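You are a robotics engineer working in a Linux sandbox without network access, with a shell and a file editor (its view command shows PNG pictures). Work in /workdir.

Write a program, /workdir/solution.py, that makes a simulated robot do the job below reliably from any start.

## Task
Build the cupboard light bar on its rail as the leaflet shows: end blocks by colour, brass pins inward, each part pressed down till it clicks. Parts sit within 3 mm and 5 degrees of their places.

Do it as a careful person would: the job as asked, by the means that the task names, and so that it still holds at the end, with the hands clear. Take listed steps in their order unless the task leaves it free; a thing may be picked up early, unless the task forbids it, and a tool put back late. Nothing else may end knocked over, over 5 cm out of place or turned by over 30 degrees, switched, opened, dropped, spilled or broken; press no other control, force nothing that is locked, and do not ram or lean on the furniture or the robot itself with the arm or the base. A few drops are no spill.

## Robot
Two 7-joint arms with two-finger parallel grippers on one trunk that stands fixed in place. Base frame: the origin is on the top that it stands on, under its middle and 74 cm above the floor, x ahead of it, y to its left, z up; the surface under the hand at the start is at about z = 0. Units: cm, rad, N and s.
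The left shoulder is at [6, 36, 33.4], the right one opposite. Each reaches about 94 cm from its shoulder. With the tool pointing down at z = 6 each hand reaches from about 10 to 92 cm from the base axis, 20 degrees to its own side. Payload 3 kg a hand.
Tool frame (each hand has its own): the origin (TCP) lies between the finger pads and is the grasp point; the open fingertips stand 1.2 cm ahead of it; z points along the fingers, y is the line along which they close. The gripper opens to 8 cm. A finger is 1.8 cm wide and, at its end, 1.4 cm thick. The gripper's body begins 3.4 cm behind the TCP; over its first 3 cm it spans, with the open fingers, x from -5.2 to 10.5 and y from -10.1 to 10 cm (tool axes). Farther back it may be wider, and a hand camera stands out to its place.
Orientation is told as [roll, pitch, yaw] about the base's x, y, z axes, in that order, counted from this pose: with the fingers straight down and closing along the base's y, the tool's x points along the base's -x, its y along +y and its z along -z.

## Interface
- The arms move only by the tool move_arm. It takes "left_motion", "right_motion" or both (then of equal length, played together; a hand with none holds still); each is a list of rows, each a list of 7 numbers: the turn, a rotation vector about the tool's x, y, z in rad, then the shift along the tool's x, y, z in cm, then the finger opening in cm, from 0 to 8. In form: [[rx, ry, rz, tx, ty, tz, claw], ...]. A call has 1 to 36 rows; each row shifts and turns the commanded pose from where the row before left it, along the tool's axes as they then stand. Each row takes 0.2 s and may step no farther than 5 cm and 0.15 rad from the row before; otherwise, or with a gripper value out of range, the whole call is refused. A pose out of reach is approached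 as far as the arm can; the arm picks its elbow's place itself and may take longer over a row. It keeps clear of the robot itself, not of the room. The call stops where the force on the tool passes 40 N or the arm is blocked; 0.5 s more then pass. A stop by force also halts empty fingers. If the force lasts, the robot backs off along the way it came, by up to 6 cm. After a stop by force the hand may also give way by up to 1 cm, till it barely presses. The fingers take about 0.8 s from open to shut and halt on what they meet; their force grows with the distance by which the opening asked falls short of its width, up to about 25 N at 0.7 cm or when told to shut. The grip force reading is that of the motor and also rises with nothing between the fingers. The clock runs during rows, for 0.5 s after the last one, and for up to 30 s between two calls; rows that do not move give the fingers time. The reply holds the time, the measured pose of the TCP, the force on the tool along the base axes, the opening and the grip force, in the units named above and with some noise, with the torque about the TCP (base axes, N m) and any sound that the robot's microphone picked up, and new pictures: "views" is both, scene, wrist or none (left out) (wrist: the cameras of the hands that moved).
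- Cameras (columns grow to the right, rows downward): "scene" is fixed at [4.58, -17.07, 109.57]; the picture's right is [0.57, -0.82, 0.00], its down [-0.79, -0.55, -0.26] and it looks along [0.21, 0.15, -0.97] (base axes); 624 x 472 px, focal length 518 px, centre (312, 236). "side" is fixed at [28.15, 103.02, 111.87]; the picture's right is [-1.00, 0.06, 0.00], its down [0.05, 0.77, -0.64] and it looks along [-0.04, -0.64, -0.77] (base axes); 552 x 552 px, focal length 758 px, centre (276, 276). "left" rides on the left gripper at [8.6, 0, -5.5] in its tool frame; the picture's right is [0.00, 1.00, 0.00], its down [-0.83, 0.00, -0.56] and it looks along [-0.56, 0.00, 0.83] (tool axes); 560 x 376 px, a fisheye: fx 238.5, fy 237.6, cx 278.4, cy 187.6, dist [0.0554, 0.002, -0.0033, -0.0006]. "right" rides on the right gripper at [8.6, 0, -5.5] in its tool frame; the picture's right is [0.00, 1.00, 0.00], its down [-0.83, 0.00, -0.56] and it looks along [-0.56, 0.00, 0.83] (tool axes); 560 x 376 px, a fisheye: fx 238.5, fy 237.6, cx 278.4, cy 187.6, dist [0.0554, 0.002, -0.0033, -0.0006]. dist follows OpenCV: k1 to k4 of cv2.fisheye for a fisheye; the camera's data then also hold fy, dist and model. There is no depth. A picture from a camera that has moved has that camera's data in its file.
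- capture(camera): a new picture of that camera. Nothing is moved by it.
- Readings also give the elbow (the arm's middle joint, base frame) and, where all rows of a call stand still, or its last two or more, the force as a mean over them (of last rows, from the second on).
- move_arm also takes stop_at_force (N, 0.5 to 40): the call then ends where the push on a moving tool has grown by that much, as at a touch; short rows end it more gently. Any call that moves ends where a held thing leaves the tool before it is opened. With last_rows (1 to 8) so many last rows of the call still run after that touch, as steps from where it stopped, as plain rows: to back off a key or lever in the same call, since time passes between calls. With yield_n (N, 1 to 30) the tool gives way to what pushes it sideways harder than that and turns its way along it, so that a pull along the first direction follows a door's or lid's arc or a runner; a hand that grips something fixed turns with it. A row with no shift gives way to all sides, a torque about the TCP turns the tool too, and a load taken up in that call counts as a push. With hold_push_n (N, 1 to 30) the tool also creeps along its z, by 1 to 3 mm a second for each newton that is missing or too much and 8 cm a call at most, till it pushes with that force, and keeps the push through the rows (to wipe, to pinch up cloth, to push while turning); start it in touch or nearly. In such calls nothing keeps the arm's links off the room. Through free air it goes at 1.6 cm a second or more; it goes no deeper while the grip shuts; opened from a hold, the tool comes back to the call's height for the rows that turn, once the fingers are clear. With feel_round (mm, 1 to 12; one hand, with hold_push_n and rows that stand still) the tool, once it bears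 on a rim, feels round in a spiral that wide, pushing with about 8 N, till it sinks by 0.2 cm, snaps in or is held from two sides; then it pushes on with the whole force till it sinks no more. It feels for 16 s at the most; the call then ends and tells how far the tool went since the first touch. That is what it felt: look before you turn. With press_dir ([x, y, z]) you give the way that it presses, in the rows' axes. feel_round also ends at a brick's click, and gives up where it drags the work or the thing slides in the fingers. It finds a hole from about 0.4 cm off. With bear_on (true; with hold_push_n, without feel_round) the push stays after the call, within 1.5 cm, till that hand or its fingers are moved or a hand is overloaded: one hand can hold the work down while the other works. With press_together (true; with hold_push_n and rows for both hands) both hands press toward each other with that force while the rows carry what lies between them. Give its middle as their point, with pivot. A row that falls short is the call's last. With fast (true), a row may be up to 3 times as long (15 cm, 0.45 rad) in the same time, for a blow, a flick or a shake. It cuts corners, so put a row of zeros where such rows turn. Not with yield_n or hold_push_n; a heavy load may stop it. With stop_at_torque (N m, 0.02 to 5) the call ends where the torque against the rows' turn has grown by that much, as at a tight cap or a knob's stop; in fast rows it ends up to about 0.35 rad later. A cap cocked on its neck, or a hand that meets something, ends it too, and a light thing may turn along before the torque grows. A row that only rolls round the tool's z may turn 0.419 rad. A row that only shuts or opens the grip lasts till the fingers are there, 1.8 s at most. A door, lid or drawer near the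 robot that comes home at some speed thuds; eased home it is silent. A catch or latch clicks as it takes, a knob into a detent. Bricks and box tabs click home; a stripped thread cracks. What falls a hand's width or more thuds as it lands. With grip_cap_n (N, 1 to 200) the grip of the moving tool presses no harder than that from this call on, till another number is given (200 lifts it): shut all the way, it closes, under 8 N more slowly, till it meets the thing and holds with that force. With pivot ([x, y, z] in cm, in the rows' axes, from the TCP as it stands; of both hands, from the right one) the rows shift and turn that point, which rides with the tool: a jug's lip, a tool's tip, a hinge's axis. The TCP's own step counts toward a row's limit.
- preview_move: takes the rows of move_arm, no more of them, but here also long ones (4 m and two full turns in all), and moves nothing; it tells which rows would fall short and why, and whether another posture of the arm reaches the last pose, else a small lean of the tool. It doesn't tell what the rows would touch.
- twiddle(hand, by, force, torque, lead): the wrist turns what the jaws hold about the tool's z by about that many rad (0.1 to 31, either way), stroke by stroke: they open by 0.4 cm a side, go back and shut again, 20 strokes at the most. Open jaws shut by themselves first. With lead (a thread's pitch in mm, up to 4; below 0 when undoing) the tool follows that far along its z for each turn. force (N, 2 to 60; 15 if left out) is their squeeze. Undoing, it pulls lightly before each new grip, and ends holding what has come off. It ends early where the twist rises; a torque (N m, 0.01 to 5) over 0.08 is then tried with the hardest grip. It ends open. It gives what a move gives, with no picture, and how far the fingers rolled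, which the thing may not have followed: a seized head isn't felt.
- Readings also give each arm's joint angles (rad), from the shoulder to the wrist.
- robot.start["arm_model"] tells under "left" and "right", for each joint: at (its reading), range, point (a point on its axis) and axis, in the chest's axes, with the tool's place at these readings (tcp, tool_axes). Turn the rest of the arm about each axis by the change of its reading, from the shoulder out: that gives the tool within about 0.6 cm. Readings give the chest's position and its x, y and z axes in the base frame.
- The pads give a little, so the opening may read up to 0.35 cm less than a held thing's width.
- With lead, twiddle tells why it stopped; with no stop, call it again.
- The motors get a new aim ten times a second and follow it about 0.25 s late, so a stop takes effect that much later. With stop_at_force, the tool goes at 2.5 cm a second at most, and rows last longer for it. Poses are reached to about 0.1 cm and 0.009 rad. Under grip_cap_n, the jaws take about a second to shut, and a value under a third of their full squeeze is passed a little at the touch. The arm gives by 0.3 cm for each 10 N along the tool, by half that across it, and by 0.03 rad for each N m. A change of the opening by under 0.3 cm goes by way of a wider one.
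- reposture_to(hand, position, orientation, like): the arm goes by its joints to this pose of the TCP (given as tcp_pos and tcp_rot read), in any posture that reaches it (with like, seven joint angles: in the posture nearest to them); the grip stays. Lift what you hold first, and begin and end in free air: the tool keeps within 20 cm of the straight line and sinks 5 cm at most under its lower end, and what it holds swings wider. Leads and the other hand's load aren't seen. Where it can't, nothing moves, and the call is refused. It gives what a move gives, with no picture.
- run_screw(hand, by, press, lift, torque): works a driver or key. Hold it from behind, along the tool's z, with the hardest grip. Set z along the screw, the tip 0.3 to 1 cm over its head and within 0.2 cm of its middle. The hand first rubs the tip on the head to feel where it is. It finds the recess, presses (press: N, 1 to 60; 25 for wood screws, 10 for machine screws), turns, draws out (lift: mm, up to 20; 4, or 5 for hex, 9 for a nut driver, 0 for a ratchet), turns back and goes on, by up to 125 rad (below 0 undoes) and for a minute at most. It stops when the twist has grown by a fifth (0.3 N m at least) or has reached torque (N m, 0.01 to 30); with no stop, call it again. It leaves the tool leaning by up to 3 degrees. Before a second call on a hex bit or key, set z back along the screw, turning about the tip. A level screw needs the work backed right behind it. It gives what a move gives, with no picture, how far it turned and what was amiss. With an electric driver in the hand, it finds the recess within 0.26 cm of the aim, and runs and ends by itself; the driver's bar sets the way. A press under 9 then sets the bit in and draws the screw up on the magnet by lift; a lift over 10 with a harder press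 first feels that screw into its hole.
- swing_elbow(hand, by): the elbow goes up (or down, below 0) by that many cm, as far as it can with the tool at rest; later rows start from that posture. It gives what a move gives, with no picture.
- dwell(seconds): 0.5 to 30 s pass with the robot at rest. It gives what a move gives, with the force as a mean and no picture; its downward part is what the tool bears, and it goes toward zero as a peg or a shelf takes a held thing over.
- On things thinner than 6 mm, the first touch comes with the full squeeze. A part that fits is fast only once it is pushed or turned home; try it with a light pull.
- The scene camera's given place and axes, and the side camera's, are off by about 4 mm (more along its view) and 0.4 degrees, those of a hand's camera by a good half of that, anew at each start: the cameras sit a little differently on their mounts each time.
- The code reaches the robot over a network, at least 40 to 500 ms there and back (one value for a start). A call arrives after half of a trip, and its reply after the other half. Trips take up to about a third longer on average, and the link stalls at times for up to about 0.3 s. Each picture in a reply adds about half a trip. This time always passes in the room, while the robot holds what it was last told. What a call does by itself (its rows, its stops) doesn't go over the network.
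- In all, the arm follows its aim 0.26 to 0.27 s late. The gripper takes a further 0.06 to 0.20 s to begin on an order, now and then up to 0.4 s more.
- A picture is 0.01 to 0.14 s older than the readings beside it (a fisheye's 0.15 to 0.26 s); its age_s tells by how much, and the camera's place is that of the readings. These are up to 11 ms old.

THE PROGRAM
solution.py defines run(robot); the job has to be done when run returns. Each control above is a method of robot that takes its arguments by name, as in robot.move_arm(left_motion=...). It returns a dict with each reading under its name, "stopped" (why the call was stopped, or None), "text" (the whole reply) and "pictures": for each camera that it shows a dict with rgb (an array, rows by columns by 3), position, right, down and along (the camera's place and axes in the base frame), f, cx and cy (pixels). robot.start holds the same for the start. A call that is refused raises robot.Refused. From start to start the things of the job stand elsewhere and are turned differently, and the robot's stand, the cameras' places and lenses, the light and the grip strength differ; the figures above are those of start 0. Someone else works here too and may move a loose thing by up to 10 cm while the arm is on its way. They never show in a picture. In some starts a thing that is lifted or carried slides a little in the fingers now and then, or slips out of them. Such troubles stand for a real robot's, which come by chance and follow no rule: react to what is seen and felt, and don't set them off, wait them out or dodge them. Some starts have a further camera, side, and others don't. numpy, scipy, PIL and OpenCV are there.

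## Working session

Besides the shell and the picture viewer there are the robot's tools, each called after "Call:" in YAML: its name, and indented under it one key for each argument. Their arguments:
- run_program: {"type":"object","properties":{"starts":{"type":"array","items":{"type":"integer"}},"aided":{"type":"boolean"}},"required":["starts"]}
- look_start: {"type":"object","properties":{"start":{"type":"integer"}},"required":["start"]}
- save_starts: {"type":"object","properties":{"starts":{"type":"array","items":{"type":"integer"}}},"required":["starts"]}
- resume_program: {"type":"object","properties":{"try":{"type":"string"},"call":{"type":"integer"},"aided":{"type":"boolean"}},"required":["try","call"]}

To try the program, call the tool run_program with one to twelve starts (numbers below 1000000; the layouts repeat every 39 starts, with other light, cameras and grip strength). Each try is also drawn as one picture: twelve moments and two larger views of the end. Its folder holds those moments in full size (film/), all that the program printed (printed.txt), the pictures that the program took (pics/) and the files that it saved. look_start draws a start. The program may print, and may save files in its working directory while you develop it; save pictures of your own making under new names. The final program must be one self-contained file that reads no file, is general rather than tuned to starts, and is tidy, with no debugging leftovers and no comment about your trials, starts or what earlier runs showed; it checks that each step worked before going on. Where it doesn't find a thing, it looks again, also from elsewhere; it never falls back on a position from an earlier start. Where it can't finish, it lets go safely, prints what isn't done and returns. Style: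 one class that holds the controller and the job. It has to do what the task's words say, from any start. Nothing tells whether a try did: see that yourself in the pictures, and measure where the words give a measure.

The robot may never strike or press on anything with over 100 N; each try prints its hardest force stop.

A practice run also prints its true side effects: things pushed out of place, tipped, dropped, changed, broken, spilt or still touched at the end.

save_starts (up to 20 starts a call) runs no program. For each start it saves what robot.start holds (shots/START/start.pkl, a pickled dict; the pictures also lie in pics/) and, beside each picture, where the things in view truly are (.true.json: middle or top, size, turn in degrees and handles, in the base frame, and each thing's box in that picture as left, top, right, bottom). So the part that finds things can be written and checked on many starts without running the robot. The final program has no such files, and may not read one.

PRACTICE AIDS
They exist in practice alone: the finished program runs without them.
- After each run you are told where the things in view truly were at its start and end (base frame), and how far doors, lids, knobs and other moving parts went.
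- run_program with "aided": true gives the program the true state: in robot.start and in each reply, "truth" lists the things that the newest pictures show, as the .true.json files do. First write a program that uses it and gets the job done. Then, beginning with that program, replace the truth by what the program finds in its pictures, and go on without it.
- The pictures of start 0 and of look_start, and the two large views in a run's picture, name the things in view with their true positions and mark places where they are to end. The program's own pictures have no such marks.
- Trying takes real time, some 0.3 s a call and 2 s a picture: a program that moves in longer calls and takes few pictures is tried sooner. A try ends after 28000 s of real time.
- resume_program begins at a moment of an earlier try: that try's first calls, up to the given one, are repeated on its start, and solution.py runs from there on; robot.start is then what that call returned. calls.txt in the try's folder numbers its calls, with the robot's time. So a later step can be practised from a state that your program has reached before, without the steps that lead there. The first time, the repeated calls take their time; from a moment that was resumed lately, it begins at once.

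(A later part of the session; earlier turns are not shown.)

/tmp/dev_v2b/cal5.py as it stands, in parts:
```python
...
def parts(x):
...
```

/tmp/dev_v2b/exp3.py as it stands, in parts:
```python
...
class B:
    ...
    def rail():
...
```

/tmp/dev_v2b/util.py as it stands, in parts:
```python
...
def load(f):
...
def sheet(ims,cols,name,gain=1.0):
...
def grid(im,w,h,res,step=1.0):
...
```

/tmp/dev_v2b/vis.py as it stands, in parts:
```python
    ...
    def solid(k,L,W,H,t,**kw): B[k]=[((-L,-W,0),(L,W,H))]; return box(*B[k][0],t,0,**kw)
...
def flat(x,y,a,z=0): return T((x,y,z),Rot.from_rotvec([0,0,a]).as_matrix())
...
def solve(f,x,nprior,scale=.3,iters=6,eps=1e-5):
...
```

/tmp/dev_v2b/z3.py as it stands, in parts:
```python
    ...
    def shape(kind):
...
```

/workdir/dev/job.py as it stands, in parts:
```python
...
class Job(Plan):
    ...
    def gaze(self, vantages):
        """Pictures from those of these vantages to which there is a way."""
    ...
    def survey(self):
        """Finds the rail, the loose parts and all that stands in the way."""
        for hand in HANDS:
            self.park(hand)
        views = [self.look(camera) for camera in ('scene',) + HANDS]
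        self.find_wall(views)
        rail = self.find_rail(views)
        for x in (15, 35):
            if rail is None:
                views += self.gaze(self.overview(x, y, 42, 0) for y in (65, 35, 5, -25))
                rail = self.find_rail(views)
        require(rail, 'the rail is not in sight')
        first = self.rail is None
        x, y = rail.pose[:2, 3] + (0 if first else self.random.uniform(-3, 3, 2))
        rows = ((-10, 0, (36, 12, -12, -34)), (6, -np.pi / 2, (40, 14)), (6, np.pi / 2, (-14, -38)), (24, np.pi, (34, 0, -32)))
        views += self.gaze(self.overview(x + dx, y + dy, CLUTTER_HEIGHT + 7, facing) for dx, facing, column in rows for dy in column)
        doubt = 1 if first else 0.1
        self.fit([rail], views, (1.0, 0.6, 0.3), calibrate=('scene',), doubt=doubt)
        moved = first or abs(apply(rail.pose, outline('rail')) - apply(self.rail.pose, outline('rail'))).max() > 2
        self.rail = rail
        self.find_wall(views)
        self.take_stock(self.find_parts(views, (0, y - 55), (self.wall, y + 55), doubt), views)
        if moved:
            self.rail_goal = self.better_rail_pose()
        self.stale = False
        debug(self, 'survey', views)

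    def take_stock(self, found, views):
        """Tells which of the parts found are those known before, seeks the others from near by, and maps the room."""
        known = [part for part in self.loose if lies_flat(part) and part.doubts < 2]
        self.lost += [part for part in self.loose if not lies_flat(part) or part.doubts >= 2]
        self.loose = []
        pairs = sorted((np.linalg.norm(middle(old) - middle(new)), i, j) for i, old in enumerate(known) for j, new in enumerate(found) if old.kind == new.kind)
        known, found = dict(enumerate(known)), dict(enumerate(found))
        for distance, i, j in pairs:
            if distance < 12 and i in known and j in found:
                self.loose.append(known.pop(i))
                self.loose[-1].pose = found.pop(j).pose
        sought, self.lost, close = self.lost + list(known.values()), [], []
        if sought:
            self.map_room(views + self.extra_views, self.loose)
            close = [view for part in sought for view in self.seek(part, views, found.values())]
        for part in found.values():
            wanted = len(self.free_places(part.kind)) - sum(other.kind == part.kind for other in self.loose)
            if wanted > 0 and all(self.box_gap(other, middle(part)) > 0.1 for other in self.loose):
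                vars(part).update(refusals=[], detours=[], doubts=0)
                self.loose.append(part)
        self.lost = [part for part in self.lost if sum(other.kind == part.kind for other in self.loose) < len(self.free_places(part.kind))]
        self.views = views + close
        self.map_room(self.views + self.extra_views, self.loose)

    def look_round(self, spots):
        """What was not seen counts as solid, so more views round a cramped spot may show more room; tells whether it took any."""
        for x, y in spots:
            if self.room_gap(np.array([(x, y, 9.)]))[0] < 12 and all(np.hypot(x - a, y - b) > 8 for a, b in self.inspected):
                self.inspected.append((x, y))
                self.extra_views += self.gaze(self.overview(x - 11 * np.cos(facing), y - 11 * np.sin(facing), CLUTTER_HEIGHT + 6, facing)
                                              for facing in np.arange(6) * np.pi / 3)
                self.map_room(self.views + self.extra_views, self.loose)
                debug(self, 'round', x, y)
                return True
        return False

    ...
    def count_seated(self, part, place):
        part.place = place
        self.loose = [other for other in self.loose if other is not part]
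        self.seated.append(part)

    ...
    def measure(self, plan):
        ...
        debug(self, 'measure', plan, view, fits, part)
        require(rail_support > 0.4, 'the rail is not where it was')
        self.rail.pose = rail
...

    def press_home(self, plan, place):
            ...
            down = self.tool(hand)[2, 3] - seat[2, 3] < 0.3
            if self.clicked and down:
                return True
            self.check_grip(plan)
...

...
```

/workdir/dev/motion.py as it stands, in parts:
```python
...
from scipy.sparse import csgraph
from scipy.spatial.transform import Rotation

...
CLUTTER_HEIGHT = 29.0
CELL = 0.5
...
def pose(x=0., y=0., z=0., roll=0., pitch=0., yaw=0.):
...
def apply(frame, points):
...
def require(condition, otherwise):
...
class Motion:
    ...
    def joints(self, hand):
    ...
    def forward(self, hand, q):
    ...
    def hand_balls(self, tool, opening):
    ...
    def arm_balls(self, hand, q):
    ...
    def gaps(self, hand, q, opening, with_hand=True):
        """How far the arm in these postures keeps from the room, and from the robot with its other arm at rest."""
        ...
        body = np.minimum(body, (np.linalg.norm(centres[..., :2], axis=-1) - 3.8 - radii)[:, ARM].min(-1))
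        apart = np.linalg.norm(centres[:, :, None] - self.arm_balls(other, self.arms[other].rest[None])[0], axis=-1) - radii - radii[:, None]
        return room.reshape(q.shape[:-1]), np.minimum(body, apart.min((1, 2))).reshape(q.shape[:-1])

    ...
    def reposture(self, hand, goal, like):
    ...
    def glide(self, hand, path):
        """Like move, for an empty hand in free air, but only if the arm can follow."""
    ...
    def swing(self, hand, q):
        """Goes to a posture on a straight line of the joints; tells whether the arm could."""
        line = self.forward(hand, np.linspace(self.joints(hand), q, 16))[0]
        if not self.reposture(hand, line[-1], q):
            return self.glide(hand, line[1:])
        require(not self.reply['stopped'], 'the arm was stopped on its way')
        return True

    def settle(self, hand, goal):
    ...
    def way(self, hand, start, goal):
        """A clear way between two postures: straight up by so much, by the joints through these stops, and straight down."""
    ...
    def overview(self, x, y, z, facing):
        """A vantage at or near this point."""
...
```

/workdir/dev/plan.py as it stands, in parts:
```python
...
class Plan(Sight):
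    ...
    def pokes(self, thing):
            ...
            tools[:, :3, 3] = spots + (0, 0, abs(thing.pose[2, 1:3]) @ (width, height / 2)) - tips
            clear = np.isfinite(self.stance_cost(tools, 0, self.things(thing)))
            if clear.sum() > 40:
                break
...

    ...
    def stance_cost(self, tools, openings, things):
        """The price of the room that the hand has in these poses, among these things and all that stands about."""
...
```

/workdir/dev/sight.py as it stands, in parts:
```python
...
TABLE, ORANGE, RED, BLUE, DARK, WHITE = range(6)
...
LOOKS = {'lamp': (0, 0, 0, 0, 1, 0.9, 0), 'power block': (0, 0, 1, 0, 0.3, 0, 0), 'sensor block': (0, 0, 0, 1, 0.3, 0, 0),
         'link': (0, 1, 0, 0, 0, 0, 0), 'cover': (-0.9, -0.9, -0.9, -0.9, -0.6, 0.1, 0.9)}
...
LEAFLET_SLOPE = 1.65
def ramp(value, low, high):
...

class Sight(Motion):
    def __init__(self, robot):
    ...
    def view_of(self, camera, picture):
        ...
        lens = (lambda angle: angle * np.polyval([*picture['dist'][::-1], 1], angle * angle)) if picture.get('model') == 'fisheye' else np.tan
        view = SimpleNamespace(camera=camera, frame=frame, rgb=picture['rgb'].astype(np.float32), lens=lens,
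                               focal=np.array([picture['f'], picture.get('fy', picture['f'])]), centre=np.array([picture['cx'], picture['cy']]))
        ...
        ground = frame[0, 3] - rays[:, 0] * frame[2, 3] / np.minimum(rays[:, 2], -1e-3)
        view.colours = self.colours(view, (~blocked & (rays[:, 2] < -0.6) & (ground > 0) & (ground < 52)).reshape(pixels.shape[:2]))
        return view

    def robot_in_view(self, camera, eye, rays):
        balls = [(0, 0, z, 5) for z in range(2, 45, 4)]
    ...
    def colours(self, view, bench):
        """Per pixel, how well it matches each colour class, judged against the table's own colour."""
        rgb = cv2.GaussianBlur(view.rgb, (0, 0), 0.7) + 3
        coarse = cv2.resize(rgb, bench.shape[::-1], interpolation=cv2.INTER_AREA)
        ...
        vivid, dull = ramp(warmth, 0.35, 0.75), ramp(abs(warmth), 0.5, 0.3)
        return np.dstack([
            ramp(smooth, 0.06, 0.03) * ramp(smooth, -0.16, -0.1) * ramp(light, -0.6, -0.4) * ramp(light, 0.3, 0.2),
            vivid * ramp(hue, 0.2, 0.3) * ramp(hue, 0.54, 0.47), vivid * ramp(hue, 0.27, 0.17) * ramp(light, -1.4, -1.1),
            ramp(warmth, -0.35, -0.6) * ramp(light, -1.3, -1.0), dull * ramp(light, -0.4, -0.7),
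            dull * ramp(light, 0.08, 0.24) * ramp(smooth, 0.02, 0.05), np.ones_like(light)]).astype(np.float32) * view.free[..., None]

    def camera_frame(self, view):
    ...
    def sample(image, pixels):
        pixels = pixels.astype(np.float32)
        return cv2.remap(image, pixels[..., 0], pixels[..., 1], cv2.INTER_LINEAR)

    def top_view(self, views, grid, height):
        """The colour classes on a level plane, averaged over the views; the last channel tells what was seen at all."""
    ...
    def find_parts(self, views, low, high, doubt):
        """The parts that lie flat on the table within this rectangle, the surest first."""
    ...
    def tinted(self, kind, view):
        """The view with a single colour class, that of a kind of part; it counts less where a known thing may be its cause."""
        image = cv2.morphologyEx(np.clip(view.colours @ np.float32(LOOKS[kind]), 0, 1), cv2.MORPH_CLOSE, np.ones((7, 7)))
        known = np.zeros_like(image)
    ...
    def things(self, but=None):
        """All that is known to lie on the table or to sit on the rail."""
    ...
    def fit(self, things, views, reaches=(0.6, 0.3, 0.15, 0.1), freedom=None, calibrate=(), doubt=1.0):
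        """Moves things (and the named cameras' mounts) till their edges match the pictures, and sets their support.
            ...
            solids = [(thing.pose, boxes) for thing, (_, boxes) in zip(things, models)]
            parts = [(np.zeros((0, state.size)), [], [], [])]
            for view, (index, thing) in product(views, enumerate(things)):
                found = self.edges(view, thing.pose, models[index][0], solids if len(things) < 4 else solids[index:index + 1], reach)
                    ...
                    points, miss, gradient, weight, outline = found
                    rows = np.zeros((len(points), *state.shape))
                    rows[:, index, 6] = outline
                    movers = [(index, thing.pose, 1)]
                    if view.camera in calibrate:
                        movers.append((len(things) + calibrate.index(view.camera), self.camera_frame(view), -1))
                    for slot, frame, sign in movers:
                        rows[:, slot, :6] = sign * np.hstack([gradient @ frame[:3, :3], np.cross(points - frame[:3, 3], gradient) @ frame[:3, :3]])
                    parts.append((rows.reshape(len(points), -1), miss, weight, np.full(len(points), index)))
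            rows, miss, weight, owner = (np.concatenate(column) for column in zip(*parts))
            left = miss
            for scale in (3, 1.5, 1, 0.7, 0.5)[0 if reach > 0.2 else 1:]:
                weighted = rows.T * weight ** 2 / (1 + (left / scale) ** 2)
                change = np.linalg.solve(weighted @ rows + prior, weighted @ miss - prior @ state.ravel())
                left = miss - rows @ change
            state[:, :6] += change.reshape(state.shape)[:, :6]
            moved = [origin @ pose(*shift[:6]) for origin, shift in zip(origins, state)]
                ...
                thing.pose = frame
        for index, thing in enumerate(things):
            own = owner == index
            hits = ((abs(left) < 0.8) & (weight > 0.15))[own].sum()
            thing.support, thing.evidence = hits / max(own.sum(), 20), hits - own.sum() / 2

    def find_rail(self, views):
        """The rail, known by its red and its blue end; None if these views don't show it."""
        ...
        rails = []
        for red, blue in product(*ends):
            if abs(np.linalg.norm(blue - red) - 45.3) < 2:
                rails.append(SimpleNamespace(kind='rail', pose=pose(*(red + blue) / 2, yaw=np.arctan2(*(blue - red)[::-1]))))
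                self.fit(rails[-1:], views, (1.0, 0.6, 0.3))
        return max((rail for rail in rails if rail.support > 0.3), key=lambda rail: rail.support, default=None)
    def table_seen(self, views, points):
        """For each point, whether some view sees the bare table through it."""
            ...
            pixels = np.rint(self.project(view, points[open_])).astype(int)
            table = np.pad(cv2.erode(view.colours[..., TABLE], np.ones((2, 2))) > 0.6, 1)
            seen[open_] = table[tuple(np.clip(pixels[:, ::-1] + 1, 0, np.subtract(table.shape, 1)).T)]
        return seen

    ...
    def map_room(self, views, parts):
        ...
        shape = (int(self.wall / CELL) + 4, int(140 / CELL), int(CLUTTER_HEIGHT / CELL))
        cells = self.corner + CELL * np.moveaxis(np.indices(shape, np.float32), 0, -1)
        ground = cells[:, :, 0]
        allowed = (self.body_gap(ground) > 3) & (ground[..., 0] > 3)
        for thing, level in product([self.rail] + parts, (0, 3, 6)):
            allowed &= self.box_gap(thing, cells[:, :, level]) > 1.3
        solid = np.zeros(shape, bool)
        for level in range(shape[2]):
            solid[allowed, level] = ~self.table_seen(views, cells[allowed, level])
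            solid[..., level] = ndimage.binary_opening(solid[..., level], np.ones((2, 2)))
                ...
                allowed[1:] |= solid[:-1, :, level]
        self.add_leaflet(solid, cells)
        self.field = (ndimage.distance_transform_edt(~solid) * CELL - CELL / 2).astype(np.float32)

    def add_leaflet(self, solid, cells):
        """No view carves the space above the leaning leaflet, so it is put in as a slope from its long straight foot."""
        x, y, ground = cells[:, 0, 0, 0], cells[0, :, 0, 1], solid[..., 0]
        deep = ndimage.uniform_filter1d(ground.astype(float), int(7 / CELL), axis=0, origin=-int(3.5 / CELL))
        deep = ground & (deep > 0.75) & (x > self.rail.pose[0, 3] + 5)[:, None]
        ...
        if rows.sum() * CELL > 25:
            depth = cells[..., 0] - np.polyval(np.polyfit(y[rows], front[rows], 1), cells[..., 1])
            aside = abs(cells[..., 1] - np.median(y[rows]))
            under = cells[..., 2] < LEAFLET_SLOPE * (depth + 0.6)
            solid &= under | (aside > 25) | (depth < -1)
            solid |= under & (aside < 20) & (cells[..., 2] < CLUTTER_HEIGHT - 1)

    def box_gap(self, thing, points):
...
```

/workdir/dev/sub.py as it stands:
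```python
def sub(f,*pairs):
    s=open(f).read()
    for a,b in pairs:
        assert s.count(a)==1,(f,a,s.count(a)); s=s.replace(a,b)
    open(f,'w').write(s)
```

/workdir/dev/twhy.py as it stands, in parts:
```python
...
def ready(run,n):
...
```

View /workdir/dev/a.png

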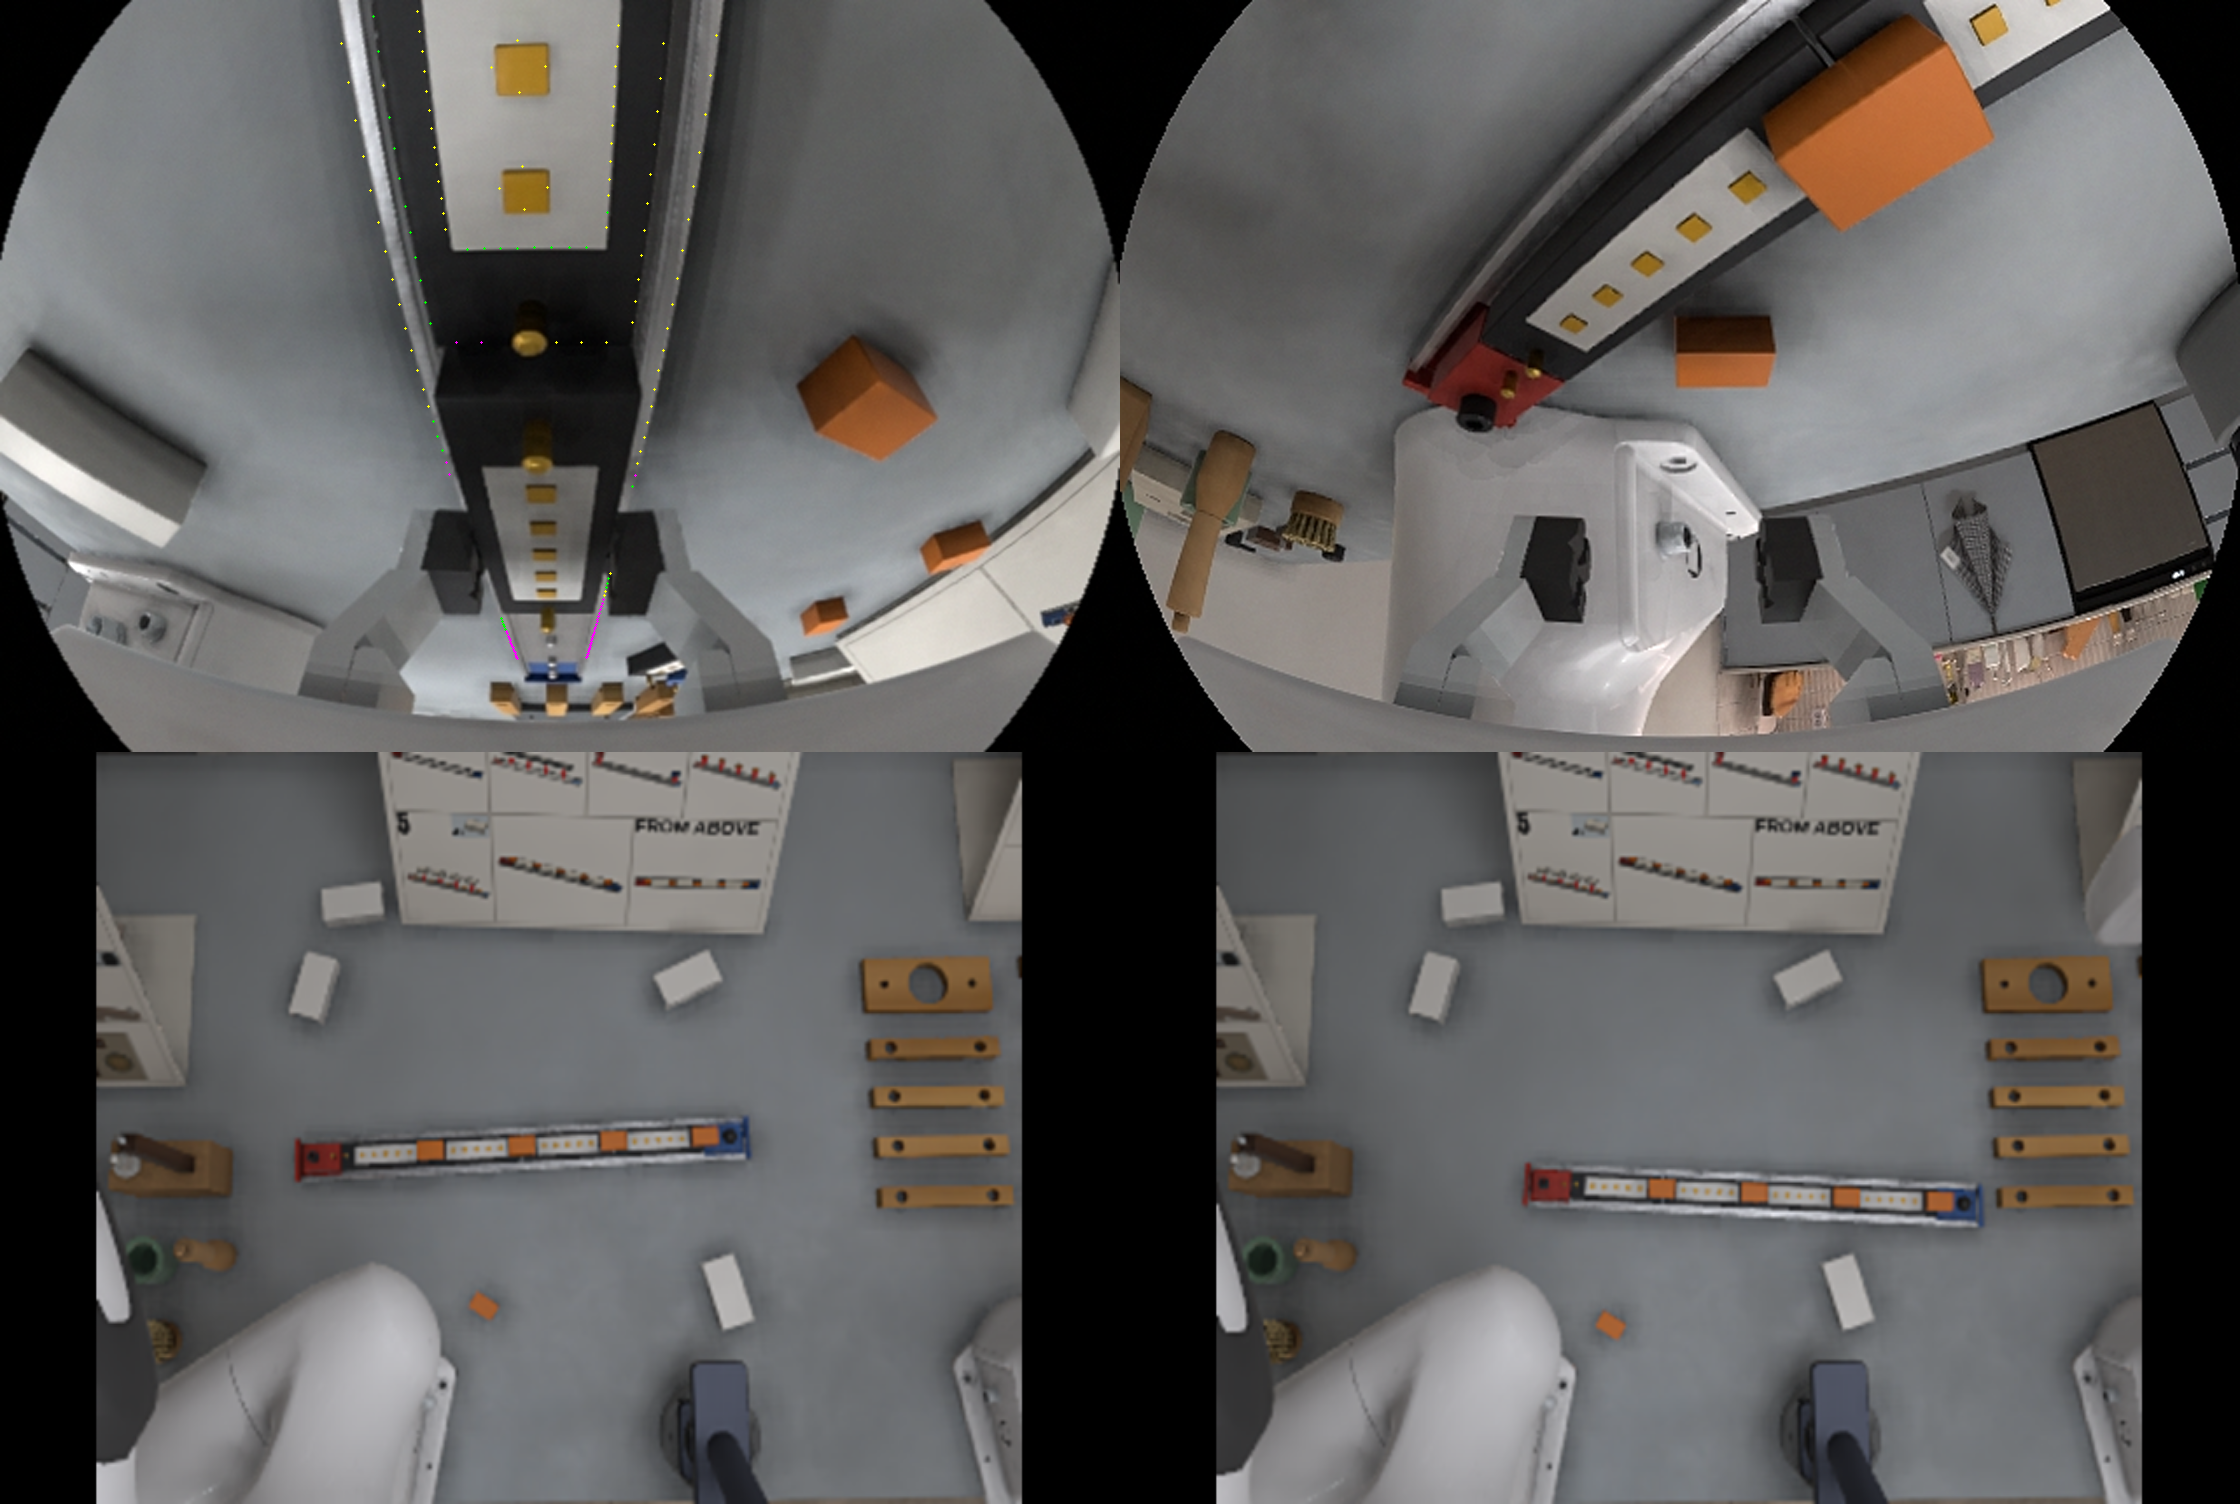

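```bash
cd /workdir/dev; cat > z1.py <<'EOF'
from twhy import *
m=ready('035_start10',43); m2,V,d=load('035_start10',44); g=m2.joints('left'); print(g)
m.opening['left']=3.75; s=m.arms['left'].rest
w=m.way('left',s,g); print(w)
for a,b in zip([s,*w[1]],w[1]):
    L=np.linspace(a,b,16); T=m.forward('left',L)[0]; c,r=m.hand_balls(T,3.75); room,body=m.gaps('left',L,3.75)
    for i in range(16): print(T[i,:3,3],'low %.1f'%(c[i,:,2]-r).min(),'room %.1f body %.1f'%(room[i],body[i]),'rail %.1f'%(m.box_gap(m.rail,c[i])-r).min(), T[i,:3,2])
EOF
python z1.py
```

```text
[ 0.98  0.31 -0.19  2.75 -2.82 -0.48 -0.09]
(np.int64(0), array([[ 0.98,  0.31, -0.19,  2.75, -2.82, -0.48, -0.09]]), np.int64(0))
[30. 50. 55.] low 53.7 room 24.7 body 12.8 rail 52.6 [ 0. -0. -1.]
[33.33 53.25 52.79] low 51.1 room 22.1 body 14.8 rail 50.4 [-0.04  0.18 -0.98]
[37.4  55.22 50.88] low 48.7 room 19.7 body 16.6 rail 48.8 [-0.05  0.35 -0.93]
[42.13 55.57 49.08] low 46.6 room 17.6 body 18.2 rail 46.9 [ 0.    0.51 -0.86]
[47.21 53.99 47.09] low 43.5 room 14.5 body 19.4 rail 44.3 [ 0.11  0.63 -0.77]
[52.07 50.37 44.59] low 39.8 room 12.5 body 20.3 rail 41.9 [ 0.26  0.68 -0.68]
[55.99 44.84 41.32] low 35.9 room 11.9 body 18.5 rail 39.2 [ 0.43  0.66 -0.62]
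[58.21 37.83 37.16] low 31.7 room 8.8 body 16.9 rail 35.9 [ 0.59  0.56 -0.58]
[58.1  30.12 32.16] low 27.2 room 7.7 body 15.6 rail 31.5 [ 0.7  0.4 -0.6]
[55.33 22.67 26.59] low 22.5 room 8.7 body 14.6 rail 26.2 [ 0.73  0.2  -0.65]
[49.96 16.53 20.86] low 18.1 room 10.8 body 14.0 rail 20.0 [ 0.68  0.01 -0.74]
[42.55 12.6  15.52] low 13.3 room 14.4 body 13.8 rail 14.1 [ 0.53 -0.14 -0.83]
[33.98 11.46 11.12] low 9.2 room 18.5 body 13.9 rail 8.3 [ 0.32 -0.2  -0.92]
[25.4  13.21  8.14] low 6.5 room 19.1 body 11.3 rail 5.3 [ 0.08 -0.17 -0.98]
[17.97 17.47  6.91] low 5.4 room 19.6 body 6.1 rail 8.1 [-0.15 -0.03 -0.99]
[12.63 23.38  7.52] low 6.2 room 17.9 body 1.3 rail 8.3 [-0.32  0.19 -0.93]
```

```bash
cd /workdir/dev; cat > z1.py <<'EOF'
from replay import *
import json
from PIL import Image
print(sorted(glob.glob('/workdir/runs/035_start6/pics/*'))[-8:])
for f in sorted(glob.glob('/workdir/runs/03[25]_start*/*survey.pkl')):
    d=pickle.load(open(f,'rb'))
    if len(d['state']['seated'])<7: continue
    m,V,d=load(f); out=[]
    for views in (V[:3],V):
        step=0.4; grid=np.dstack(np.meshgrid(np.arange(0,70,step),np.arange(-90,120,step),indexing='ij')); top=m.top_view(views,grid,0.6)
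        for c,u in ((RED,-23),(BLUE,23)):
            im=cv2.GaussianBlur(top[...,c],(0,0),1.2/step); loc=apply(np.linalg.inv(m.rail.pose),np.dstack([grid,0*grid[...,0]]))
            near=np.hypot(loc[...,0]-u,loc[...,1])<4; k=np.argmax(im*near); pk=(im==ndimage.maximum_filter(im,9))
            out.append('%.2f u%.1f v%.1f r%d'%(im.flat[k],*loc.reshape(-1,3)[k,:2],(im[pk]>im.flat[k]).sum()))
    print(f[14:35],len(m.seated),'%.2f'%m.rail.support,' | '.join(out))
EOF
python z1.py
```

```text
['/workdir/runs/035_start6/pics/953_right.json', '/workdir/runs/035_start6/pics/953_right.png', '/workdir/runs/035_start6/pics/956_left.json', '/workdir/runs/035_start6/pics/956_left.png', '/workdir/runs/035_start6/pics/958_left.json', '/workdir/runs/035_start6/pics/958_left.png', '/workdir/runs/035_start6/pics/960_left.json', '/workdir/runs/035_start6/pics/960_left.png']
032_start14/039_surve 10 0.83 0.71 u-22.6 v-0.2 r0 | 0.48 u23.8 v-0.4 r0 | 0.62 u-22.6 v-0.2 r0 | 0.51 u23.8 v0.0 r0
032_start14/040_surve 10 0.82 0.72 u-22.6 v0.2 r0 | 0.47 u23.8 v-0.4 r0 | 0.64 u-22.6 v-0.2 r0 | 0.50 u23.8 v0.0 r0
032_start14/041_surve 10 0.82 0.72 u-22.6 v0.2 r0 | 0.47 u23.8 v-0.4 r0 | 0.63 u-23.0 v-0.2 r0 | 0.49 u23.8 v0.0 r0
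032_start16/040_surve 9 0.81 0.69 u-22.4 v-0.1 r0 | 0.44 u24.0 v0.3 r0 | 0.68 u-22.8 v-0.1 r0 | 0.43 u24.0 v0.3 r0
032_start16/045_surve 10 0.82 0.69 u-22.4 v-0.1 r0 | 0.44 u23.7 v0.3 r0 | 0.68 u-22.8 v-0.1 r0 | 0.43 u24.1 v0.3 r0
032_start16/046_surve 10 0.82 0.69 u-22.3 v-0.1 r0 | 0.42 u23.7 v0.3 r0 | 0.68 u-22.7 v-0.1 r0 | 0.42 u24.1 v0.3 r0
032_start16/047_surve 10 0.81 0.70 u-22.4 v-0.1 r0 | 0.44 u23.7 v0.3 r0 | 0.67 u-22.7 v-0.1 r0 | 0.40 u24.1 v0.3 r0
032_start5/039_survey 9 0.80 0.67 u-22.8 v-0.2 r0 | 0.48 u23.6 v-0.1 r0 | 0.62 u-22.8 v-0.2 r0 | 0.46 u24.0 v-0.1 r0
032_start5/044_survey 10 0.80 0.56 u-23.4 v-0.3 r0 | 0.51 u23.8 v-0.1 r0 | 0.48 u-23.8 v-0.3 r0 | 0.49 u23.8 v-0.1 r0
032_start5/047_survey 10 0.80 0.56 u-23.3 v-0.3 r0 | 0.51 u23.9 v-0.1 r0 | 0.47 u-23.7 v-0.3 r0 | 0.48 u23.9 v-0.1 r0
032_start5/049_survey 10 0.80 0.56 u-23.3 v-0.3 r0 | 0.51 u23.9 v-0.1 r0 | 0.50 u-23.7 v0.1 r0 | 0.48 u23.9 v-0.1 r0
032_start5/051_survey 10 0.80 0.55 u-23.3 v0.1 r0 | 0.53 u23.9 v-0.1 r0 | 0.48 u-23.7 v0.1 r0 | 0.48 u23.9 v-0.1 r0
032_start5/069_survey 11 0.81 0.57 u-23.6 v0.1 r0 | 0.49 u23.6 v-0.1 r0 | 0.48 u-23.6 v-0.3 r0 | 0.46 u24.0 v-0.1 r0
032_start8/039_survey 10 0.82 0.69 u-22.8 v0.0 r0 | 0.49 u23.6 v-0.4 r0 | 0.64 u-22.8 v0.0 r0 | 0.46 u23.6 v0.0 r0
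032_start8/042_survey 10 0.82 0.68 u-22.7 v0.0 r0 | 0.49 u23.7 v0.0 r0 | 0.65 u-22.7 v0.0 r0 | 0.43 u23.7 v0.0 r0
032_start8/045_survey 10 0.81 0.67 u-22.7 v0.0 r0 | 0.50 u23.7 v0.0 r0 | 0.64 u-22.7 v0.0 r0 | 0.44 u23.7 v0.0 r0
032_start8/047_survey 10 0.81 0.69 u-22.7 v0.0 r0 | 0.49 u23.7 v0.0 r0 | 0.66 u-22.7 v0.0 r0 | 0.46 u23.7 v0.0 r0
035_start0/035_survey 9 0.82 0.52 u-23.6 v-0.0 r0 | 0.66 u22.4 v-0.2 r0 | 0.47 u-23.6 v-0.0 r0 | 0.61 u22.8 v-0.2 r0
035_start0/040_survey 10 0.82 0.54 u-23.6 v-0.0 r0 | 0.65 u22.9 v0.1 r0 | 0.47 u-24.0 v-0.0 r0 | 0.62 u22.9 v-0.3 r0
035_start0/042_survey 10 0.82 0.54 u-23.7 v-0.2 r0 | 0.64 u22.7 v0.1 r0 | 0.49 u-23.7 v-0.2 r0 | 0.61 u22.7 v0.1 r0
035_start0/044_survey 10 0.83 0.53 u-23.7 v-0.2 r0 | 0.65 u22.7 v0.1 r0 | 0.48 u-23.7 v-0.2 r0 | 0.61 u22.7 v0.1 r0
035_start10/043_surve 10 0.80 0.71 u-22.4 v-0.1 r0 | 0.46 u23.7 v-0.2 r0 | 0.62 u-22.4 v-0.1 r0 | 0.46 u23.7 v-0.2 r0
035_start10/045_surve 10 0.80 0.50 u-21.6 v0.2 r0 | 0.45 u24.0 v0.1 r0 | 0.50 u-22.1 v-0.1 r0 | 0.45 u24.0 v0.1 r0
035_start10/047_surve 10 0.82 0.62 u-22.5 v-0.1 r0 | 0.42 u23.6 v0.1 r0 | 0.60 u-22.9 v-0.1 r0 | 0.47 u24.0 v0.1 r0
035_start10/049_surve 10 0.81 0.62 u-22.5 v-0.1 r0 | 0.41 u23.6 v0.1 r0 | 0.60 u-22.9 v-0.1 r0 | 0.42 u23.6 v-0.3 r0
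035_start14/039_surve 10 0.82 0.73 u-22.5 v-0.1 r0 | 0.50 u23.9 v-0.2 r0 | 0.63 u-22.5 v-0.1 r0 | 0.51 u23.9 v-0.2 r0
035_start6/042_survey 7 0.62 0.57 u-22.9 v-0.1 r0 | 0.55 u23.5 v-0.1 r0 | 0.51 u-22.4 v0.2 r0 | 0.57 u23.9 v-0.1 r0
035_start6/047_survey 7 0.78 0.58 u-24.0 v0.0 r0 | 0.55 u22.3 v-0.0 r0 | 0.54 u-23.6 v-0.0 r0 | 0.58 u22.7 v-0.1 r0
035_start6/051_survey 8 0.79 0.59 u-24.0 v-0.0 r0 | 0.55 u22.3 v-0.0 r0 | 0.54 u-23.6 v-0.1 r0 | 0.58 u22.7 v-0.1 r0
035_start6/055_survey 9 0.80 0.59 u-24.0 v-0.0 r0 | 0.55 u22.3 v-0.1 r0 | 0.51 u-24.0 v-0.0 r0 | 0.58 u22.3 v-0.1 r0
035_start6/059_survey 10 0.80 0.59 u-23.9 v-0.1 r0 | 0.55 u22.4 v-0.1 r0 | 0.53 u-23.9 v-0.1 r0 | 0.57 u22.4 v-0.1 r0
```

```bash
cd /workdir/dev; cat > z1.py <<'EOF'
from replay import *
m,V,d=load('035_start6',21); m0,_,_=load('035_start6',10); m.mounts=m0.mounts
for views in (V[:3],V[:14]):
    step=0.4; grid=np.dstack(np.meshgrid(np.arange(0,70,step),np.arange(-90,120,step),indexing='ij')); top=m.top_view(views,grid,0.6); ends=[]
    for c in (RED,BLUE):
        im=cv2.GaussianBlur(top[...,c],(0,0),1.2/step); pk=(im>0.2)&(im==ndimage.maximum_filter(im,9)); o=np.argsort(-im[pk])[:6]; print(np.c_[grid[pk][o],im[pk][o]].tolist()); ends.append(grid[pk][o])
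    for r,b in product(*ends):
        if abs(np.linalg.norm(b-r)-46.3)<3:
            for sh in (0,.8,-.8):
                R=SimpleNamespace(kind='rail',pose=pose(*(r+b)/2,yaw=np.arctan2(*(b-r)[::-1]))@pose(sh)); m.fit([R],views,(1,.6,.3)); print(r,b,sh,R.pose[:2,3],R.support,R.evidence)
util.sheet([cv2.resize(v.rgb,(624,420)).astype(np.uint8) for v in V[:3]],3,'a.png')
EOF
python z1.py
```

```text
[[45.6, 63.60000000000218, 0.7161405086517334], [49.2, 83.20000000000246, 0.6651886701583862], [15.200000000000001, -64.39999999999964, 0.3811921775341034], [16.400000000000002, -56.79999999999953, 0.2529897689819336], [40.800000000000004, -83.99999999999991, 0.21551209688186646]]
[[30.0, 19.600000000001558, 0.5148115158081055], [22.400000000000002, -83.59999999999991, 0.48575398325920105], [38.800000000000004, 28.000000000001677, 0.4670610725879669], [7.2, -90.0, 0.42816731333732605], [19.6, -79.99999999999986, 0.3966992199420929]]
[45.6 63.6] [30.  19.6] 0 [37.6 41.7] 0.3069036226930964 -282.5
[45.6 63.6] [30.  19.6] 0.8 [37.3  40.74] 0.2884483937115516 -309.5
[45.6 63.6] [30.  19.6] -0.8 [37.79 42.21] 0.2717913520933425 -332.5
[[49.2, 83.20000000000246, 0.6587846875190735], [45.6, 63.60000000000218, 0.5849454402923584], [15.200000000000001, -64.39999999999964, 0.3692004084587097], [16.400000000000002, -56.79999999999953, 0.2427985817193985], [11.200000000000001, -56.79999999999953, 0.213102787733078], [40.800000000000004, -83.99999999999991, 0.2111489623785019]]
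[[38.800000000000004, 28.000000000001677, 0.5411650538444519], [29.200000000000003, 19.600000000001558, 0.4871727228164673], [22.400000000000002, -83.59999999999991, 0.47726818919181824], [7.2, -90.0, 0.4140215218067169], [19.6, -79.99999999999986, 0.38476184010505676]]
[45.6 63.6] [29.2 19.6] 0 [37.35 41.67] 0.17002518891687657 -2620.0
[45.6 63.6] [29.2 19.6] 0.8 [37.07 40.92] 0.1693314868437618 -2626.5
[45.6 63.6] [29.2 19.6] -0.8 [37.57 42.27] 0.16084709441573175 -2690.5
```

View /workdir/dev/a.png

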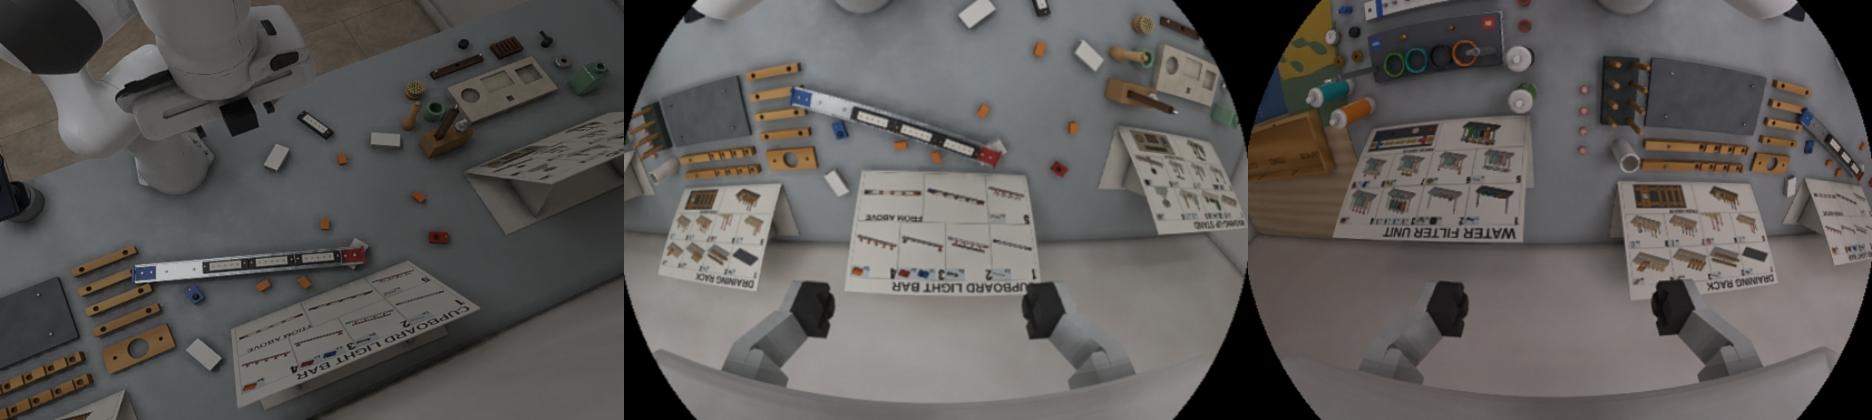

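```bash
cd /workdir/dev; cp -r /workdir/dev /tmp/dev_035; cat > z1.py <<'EOF'
from sub import sub
sub('sight.py',
("rgb=picture['rgb'].astype(np.float32), lens=lens,","rgb=picture['rgb'], lens=lens,"),
("""(ground < 52)).reshape(pixels.shape[:2]))
        return view
""","""(ground < 52)).reshape(pixels.shape[:2]))
        view.table = np.pad(cv2.erode(view.colours[..., TABLE], np.ones((2, 2))) > 0.6 * 255, 1)
        return view
"""),
("""Per pixel, how well it matches each colour class, judged against the table's own colour.\"\"\"
        rgb = cv2.GaussianBlur(view.rgb, (0, 0), 0.7) + 3""","""Per pixel, how well (0 to 255) it matches each colour class, judged against the table's own colour.\"\"\"
        rgb = cv2.GaussianBlur(view.rgb.astype(np.float32), (0, 0), 0.7) + 3"""),
("        return np.dstack([\n            ramp(smooth, 0.06","        classes = np.dstack([\n            ramp(smooth, 0.06"),
("np.ones_like(light)]).astype(np.float32) * view.free[..., None]","np.ones_like(light)])\n        return np.rint(255 * classes * view.free[..., None]).astype(np.uint8)"),
("pixels[..., 1], cv2.INTER_LINEAR)","pixels[..., 1], cv2.INTER_LINEAR).astype(np.float32)"),
("view.colours @ np.float32(LOOKS[kind]), 0, 1)","view.colours @ np.float32(LOOKS[kind]) / 255, 0, 1)"),
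("""            table = np.pad(cv2.erode(view.colours[..., TABLE], np.ones((2, 2))) > 0.6, 1)
            seen[open_] = table[tuple(np.clip(pixels[:, ::-1] + 1, 0, np.subtract(table.shape, 1)).T)]
""","""            seen[open_] = view.table[tuple(np.clip(pixels[:, ::-1] + 1, 0, np.subtract(view.table.shape, 1)).T)]
"""),
("""        cells = self.corner + CELL * np.moveaxis(np.indices(shape, np.float32), 0, -1)
        ground = cells[:, :, 0]
""","""        ground = self.corner + CELL * np.dstack([*np.indices(shape[:2]), np.zeros(shape[:2])])
"""),
("self.box_gap(thing, cells[:, :, level]) > 1.3","self.box_gap(thing, ground + (0, 0, CELL * level)) > 1.3"),
("~self.table_seen(views, cells[allowed, level])","~self.table_seen(views, ground[allowed] + (0, 0, CELL * level))"),
("""        self.add_leaflet(solid, cells)
        self.field = (ndimage.distance_transform_edt(~solid) * CELL - CELL / 2).astype(np.float32)

    def add_leaflet(self, solid, cells):""","""        self.add_leaflet(solid, ground[:, 0, 0], ground[0, :, 1])
        nearest = ndimage.distance_transform_edt(~solid, return_distances=False, return_indices=True)
        self.field = np.sqrt(sum(np.float32(a - b) ** 2 for a, b in zip(nearest, np.indices(shape, np.int32, sparse=True)))) * CELL - CELL / 2

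    def add_leaflet(self, solid, x, y):"""),
("        x, y, ground = cells[:, 0, 0, 0], cells[0, :, 0, 1], solid[..., 0]\n","        ground, z = solid[..., 0], CELL * np.arange(1, solid.shape[2] + 1)\n"),
("""            depth = cells[..., 0] - np.polyval(np.polyfit(y[rows], front[rows], 1), cells[..., 1])
            aside = abs(cells[..., 1] - np.median(y[rows]))
            under = cells[..., 2] < LEAFLET_SLOPE * (depth + 0.6)
""","""            depth = (x[:, None] - np.polyval(np.polyfit(y[rows], front[rows], 1), y))[..., None]
            aside = abs(y - np.median(y[rows]))[:, None]
            under = z < LEAFLET_SLOPE * (depth + 0.6)
"""),
("(cells[..., 2] < CLUTTER_HEIGHT - 1)","(z < CLUTTER_HEIGHT - 1)"),
("""        for red, blue in product(*ends):
            if abs(np.linalg.norm(blue - red) - 45.3) < 2:
                rails.append(SimpleNamespace(kind='rail', pose=pose(*(red + blue) / 2, yaw=np.arctan2(*(blue - red)[::-1]))))
""","""        for red, blue, along in product(*ends, (0, 0.9, -0.9) if self.seated else (0,)):
            if 43.3 < np.linalg.norm(blue - red) < (49.5 if self.seated else 47.3):
                rails.append(SimpleNamespace(kind='rail', pose=pose(*(red + blue) / 2, yaw=np.arctan2(*(blue - red)[::-1])) @ pose(along)))
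"""),
("""            parts = [(np.zeros((0, state.size)), [], [], [])]
""","""            blocks = []
"""),
("""                    rows = np.zeros((len(points), *state.shape))
                    rows[:, index, 6] = outline
                    movers = [(index, thing.pose, 1)]
                    if view.camera in calibrate:
                        movers.append((len(things) + calibrate.index(view.camera), self.camera_frame(view), -1))
                    for slot, frame, sign in movers:
                        rows[:, slot, :6] = sign * np.hstack([gradient @ frame[:3, :3], np.cross(points - frame[:3, 3], gradient) @ frame[:3, :3]])
                    parts.append((rows.reshape(len(points), -1), miss, weight, np.full(len(points), index)))
            rows, miss, weight, owner = (np.concatenate(column) for column in zip(*parts))
            left = miss
            for scale in (3, 1.5, 1, 0.7, 0.5)[0 if reach > 0.2 else 1:]:
                weighted = rows.T * weight ** 2 / (1 + (left / scale) ** 2)
                change = np.linalg.solve(weighted @ rows + prior, weighted @ miss - prior @ state.ravel())
                left = miss - rows @ change
""","""                    rows, columns = np.c_[leverage(thing.pose, points, gradient), outline], 7 * index + np.arange(7)
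                    if view.camera in calibrate:
                        rows = np.c_[rows, -leverage(self.camera_frame(view), points, gradient)]
                        columns = np.r_[columns, 7 * (len(things) + calibrate.index(view.camera)) + np.arange(6)]
                    blocks.append((index, columns, rows, miss, weight))
            change = np.zeros(state.size)
            for scale in (3, 1.5, 1, 0.7, 0.5)[0 if reach > 0.2 else 1:]:
                normal, pull = prior.copy(), -prior @ state.ravel()
                for _, columns, rows, miss, weight in blocks:
                    weighted = rows.T * weight ** 2 / (1 + ((miss - rows @ change[columns]) / scale) ** 2)
                    normal[np.ix_(columns, columns)] += weighted @ rows
                    pull[columns] += weighted @ miss
                change = np.linalg.solve(normal, pull)
"""),
("""        for index, thing in enumerate(things):
            own = owner == index
            hits = ((abs(left) < 0.8) & (weight > 0.15))[own].sum()
            thing.support, thing.evidence = hits / max(own.sum(), 20), hits - own.sum() / 2
""","""        counts = np.zeros((len(things), 2))
        for index, columns, rows, miss, weight in blocks:
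            counts[index] += ((abs(miss - rows @ change[columns]) < 0.8) & (weight > 0.15)).sum(), len(miss)
        for thing, (hits, tries) in zip(things, counts):
            thing.support, thing.evidence = hits / max(tries, 20), hits - tries / 2
"""),
("""class Sight(Motion):""",'''def leverage(frame, points, gradient):
    """How the misses of points that ride with a frame change with its shifts and turns."""
    return np.hstack([gradient @ frame[:3, :3], np.cross(points - frame[:3, 3], gradient) @ frame[:3, :3]])


def thinned(views):
    """Views with no more than the map of the room needs."""
    return [SimpleNamespace(**{**vars(view), 'rgb': None, 'colours': None, 'free': None}) for view in views]


class Sight(Motion):'''),
)
sub('job.py',
("self.views = views + close","self.views = thinned(views + close)"),
("""                self.extra_views += self.gaze(self.overview(x - 11 * np.cos(facing), y - 11 * np.sin(facing), CLUTTER_HEIGHT + 6, facing)
                                              for facing in np.arange(6) * np.pi / 3)
""","""                self.extra_views += thinned(self.gaze(self.overview(x - 11 * np.cos(facing), y - 11 * np.sin(facing), CLUTTER_HEIGHT + 6, facing)
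                                                      for facing in np.arange(6) * np.pi / 3))
"""),
("""        doubt = 1 if first else 0.1
""","""        rail, doubt = (rail, 1) if first else (self.find_rail(views) or rail, 0.1)
"""),
("        part.place = place\n","        part.place, part.pose = place, self.rail.pose @ place\n"),
("""< 0.3
            if self.clicked and down:""","""< 0.45
            if self.clicked and (down or self.clicks > len(self.seated)):"""),
("require(rail_support > 0.4,","require(rail_support > 0.33,"),
)
sub('motion.py',
("from scipy.spatial.transform","from scipy.spatial.distance import cdist\nfrom scipy.spatial.transform"),
("""        apart = np.linalg.norm(centres[:, :, None] - self.arm_balls(other, self.arms[other].rest[None])[0], axis=-1) - radii - radii[:, None]
        return room.reshape(q.shape[:-1]), np.minimum(body, apart.min((1, 2))).reshape(q.shape[:-1])""",
"""        others = self.arm_balls(other, self.arms[other].rest[None])[0][0]
        for index, radius in enumerate(radii):
            body = np.minimum(body, (cdist(centres[:, index], others) - radii).min(1) - radius)
        return room.reshape(q.shape[:-1]), body.reshape(q.shape[:-1])"""),
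("""        \"\"\"Goes to a posture on a straight line of the joints; tells whether the arm could.\"\"\"
        line = self.forward(hand, np.linspace(self.joints(hand), q, 16))[0]
        if not self.reposture(hand, line[-1], q):
            return self.glide(hand, line[1:])
        require(not self.reply['stopped'], 'the arm was stopped on its way')
        return True
""","""        \"\"\"Goes to a posture on a straight line of the joints, in stretches so straight that the arm seeks no other way;
        tells whether the arm could.\"\"\"
        line = np.linspace(self.joints(hand), q, 21)
        tools, first = self.forward(hand, line)[0], 0
        for last in range(1, len(line)):
            spots = tools[first:last + 2, :3, 3]
            stray = np.linalg.norm(spots - np.linspace(spots[0], spots[-1], len(spots)), axis=1).max()
            sag = spots[[0, -1], 2].min() - spots[:, 2].min()
            if last == len(line) - 1 or stray > min(spots[:, 2].min() / 2, 15) or sag > 3:
                if not self.reposture(hand, tools[last], line[last]):
                    return self.glide(hand, tools[first + 1:])
                require(not self.reply['stopped'], 'the arm was stopped on its way')
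                first = last
        return True
"""),
)
sub('plan.py',
("            clear = np.isfinite(self.stance_cost(tools, 0, self.things(thing)))\n","            clear = np.isfinite(np.concatenate([self.stance_cost(batch, 0, self.things(thing)) for batch in np.array_split(tools, len(rolls))]))\n"),
)
EOF
PYTHONPATH=. python z1.py && python tmem.py 035_start16 34; cat > z1.py <<'EOF'
from replay import *
import resource
def mem(t): print(t,'peak MB',resource.getrusage(resource.RUSAGE_SELF).ru_maxrss//1024,'cpu %.1f'%time.process_time(),flush=True)
m,V,d=load('035_start6',42); mem('load')
for views in (V[:3],V):
    r=m.find_rail(views); print(r.pose[:2,3],r.support); mem('rail')
m,V,d=load('035_start6',1); old=m.loose; y=m.rail.pose[1,3]; m.mounts={k:np.eye(4) for k in m.mounts}
P=m.find_parts(V,(0,y-55),(m.wall,y+55),1); mem('parts')
for p in P: o=min(old,key=lambda o:np.linalg.norm(o.pose-p.pose)); print(p.kind,p.pose[:2,3]-o.pose[:2,3],'%.2f %.2f'%(p.support,o.support))
EOF
python z1.py
```

```text
start peak MB 85 now 86 cpu 0.9
load 31 views peak MB 236 now 216 cpu 6.4
map peak MB 274 now 246 cpu 8.9
mount peak MB 274 now 246 cpu 8.9
pokes peak MB 274 now 262 cpu 10.7
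pokes peak MB 274 now 262 cpu 10.7
lay peak MB 274 now 262 cpu 11.2
slide peak MB 274 now 265 cpu 17.8
load peak MB 176 cpu 2.7
[26.4  56.88] 0.8441351888667992
rail peak MB 176 cpu 3.1
[26.41 56.88] 0.7739345274861026
rail peak MB 176 cpu 4.7
parts peak MB 238 cpu 25.5
power block [-0.  0.] 0.84 0.83
cover [-0. -0.] 0.85 0.85
cover [-0.  0.] 0.84 0.84
cover [0. 0.] 0.86 0.86
lamp [-0. -0.] 0.98 0.98
lamp [-0.  0.] 0.99 0.99
lamp [-0.  0.] 0.96 0.96
link [ 0. -0.] 0.90 0.90
link [-0.  0.] 0.91 0.91
link [0. 0.] 0.91 0.91
lamp [ 0. -0.] 0.90 0.90
cover [ 0. -0.] 0.79 0.80
link [0. 0.] 0.87 0.87
link [0. 0.] 0.87 0.87
sensor block [-0. -0.] 0.67 0.67
```

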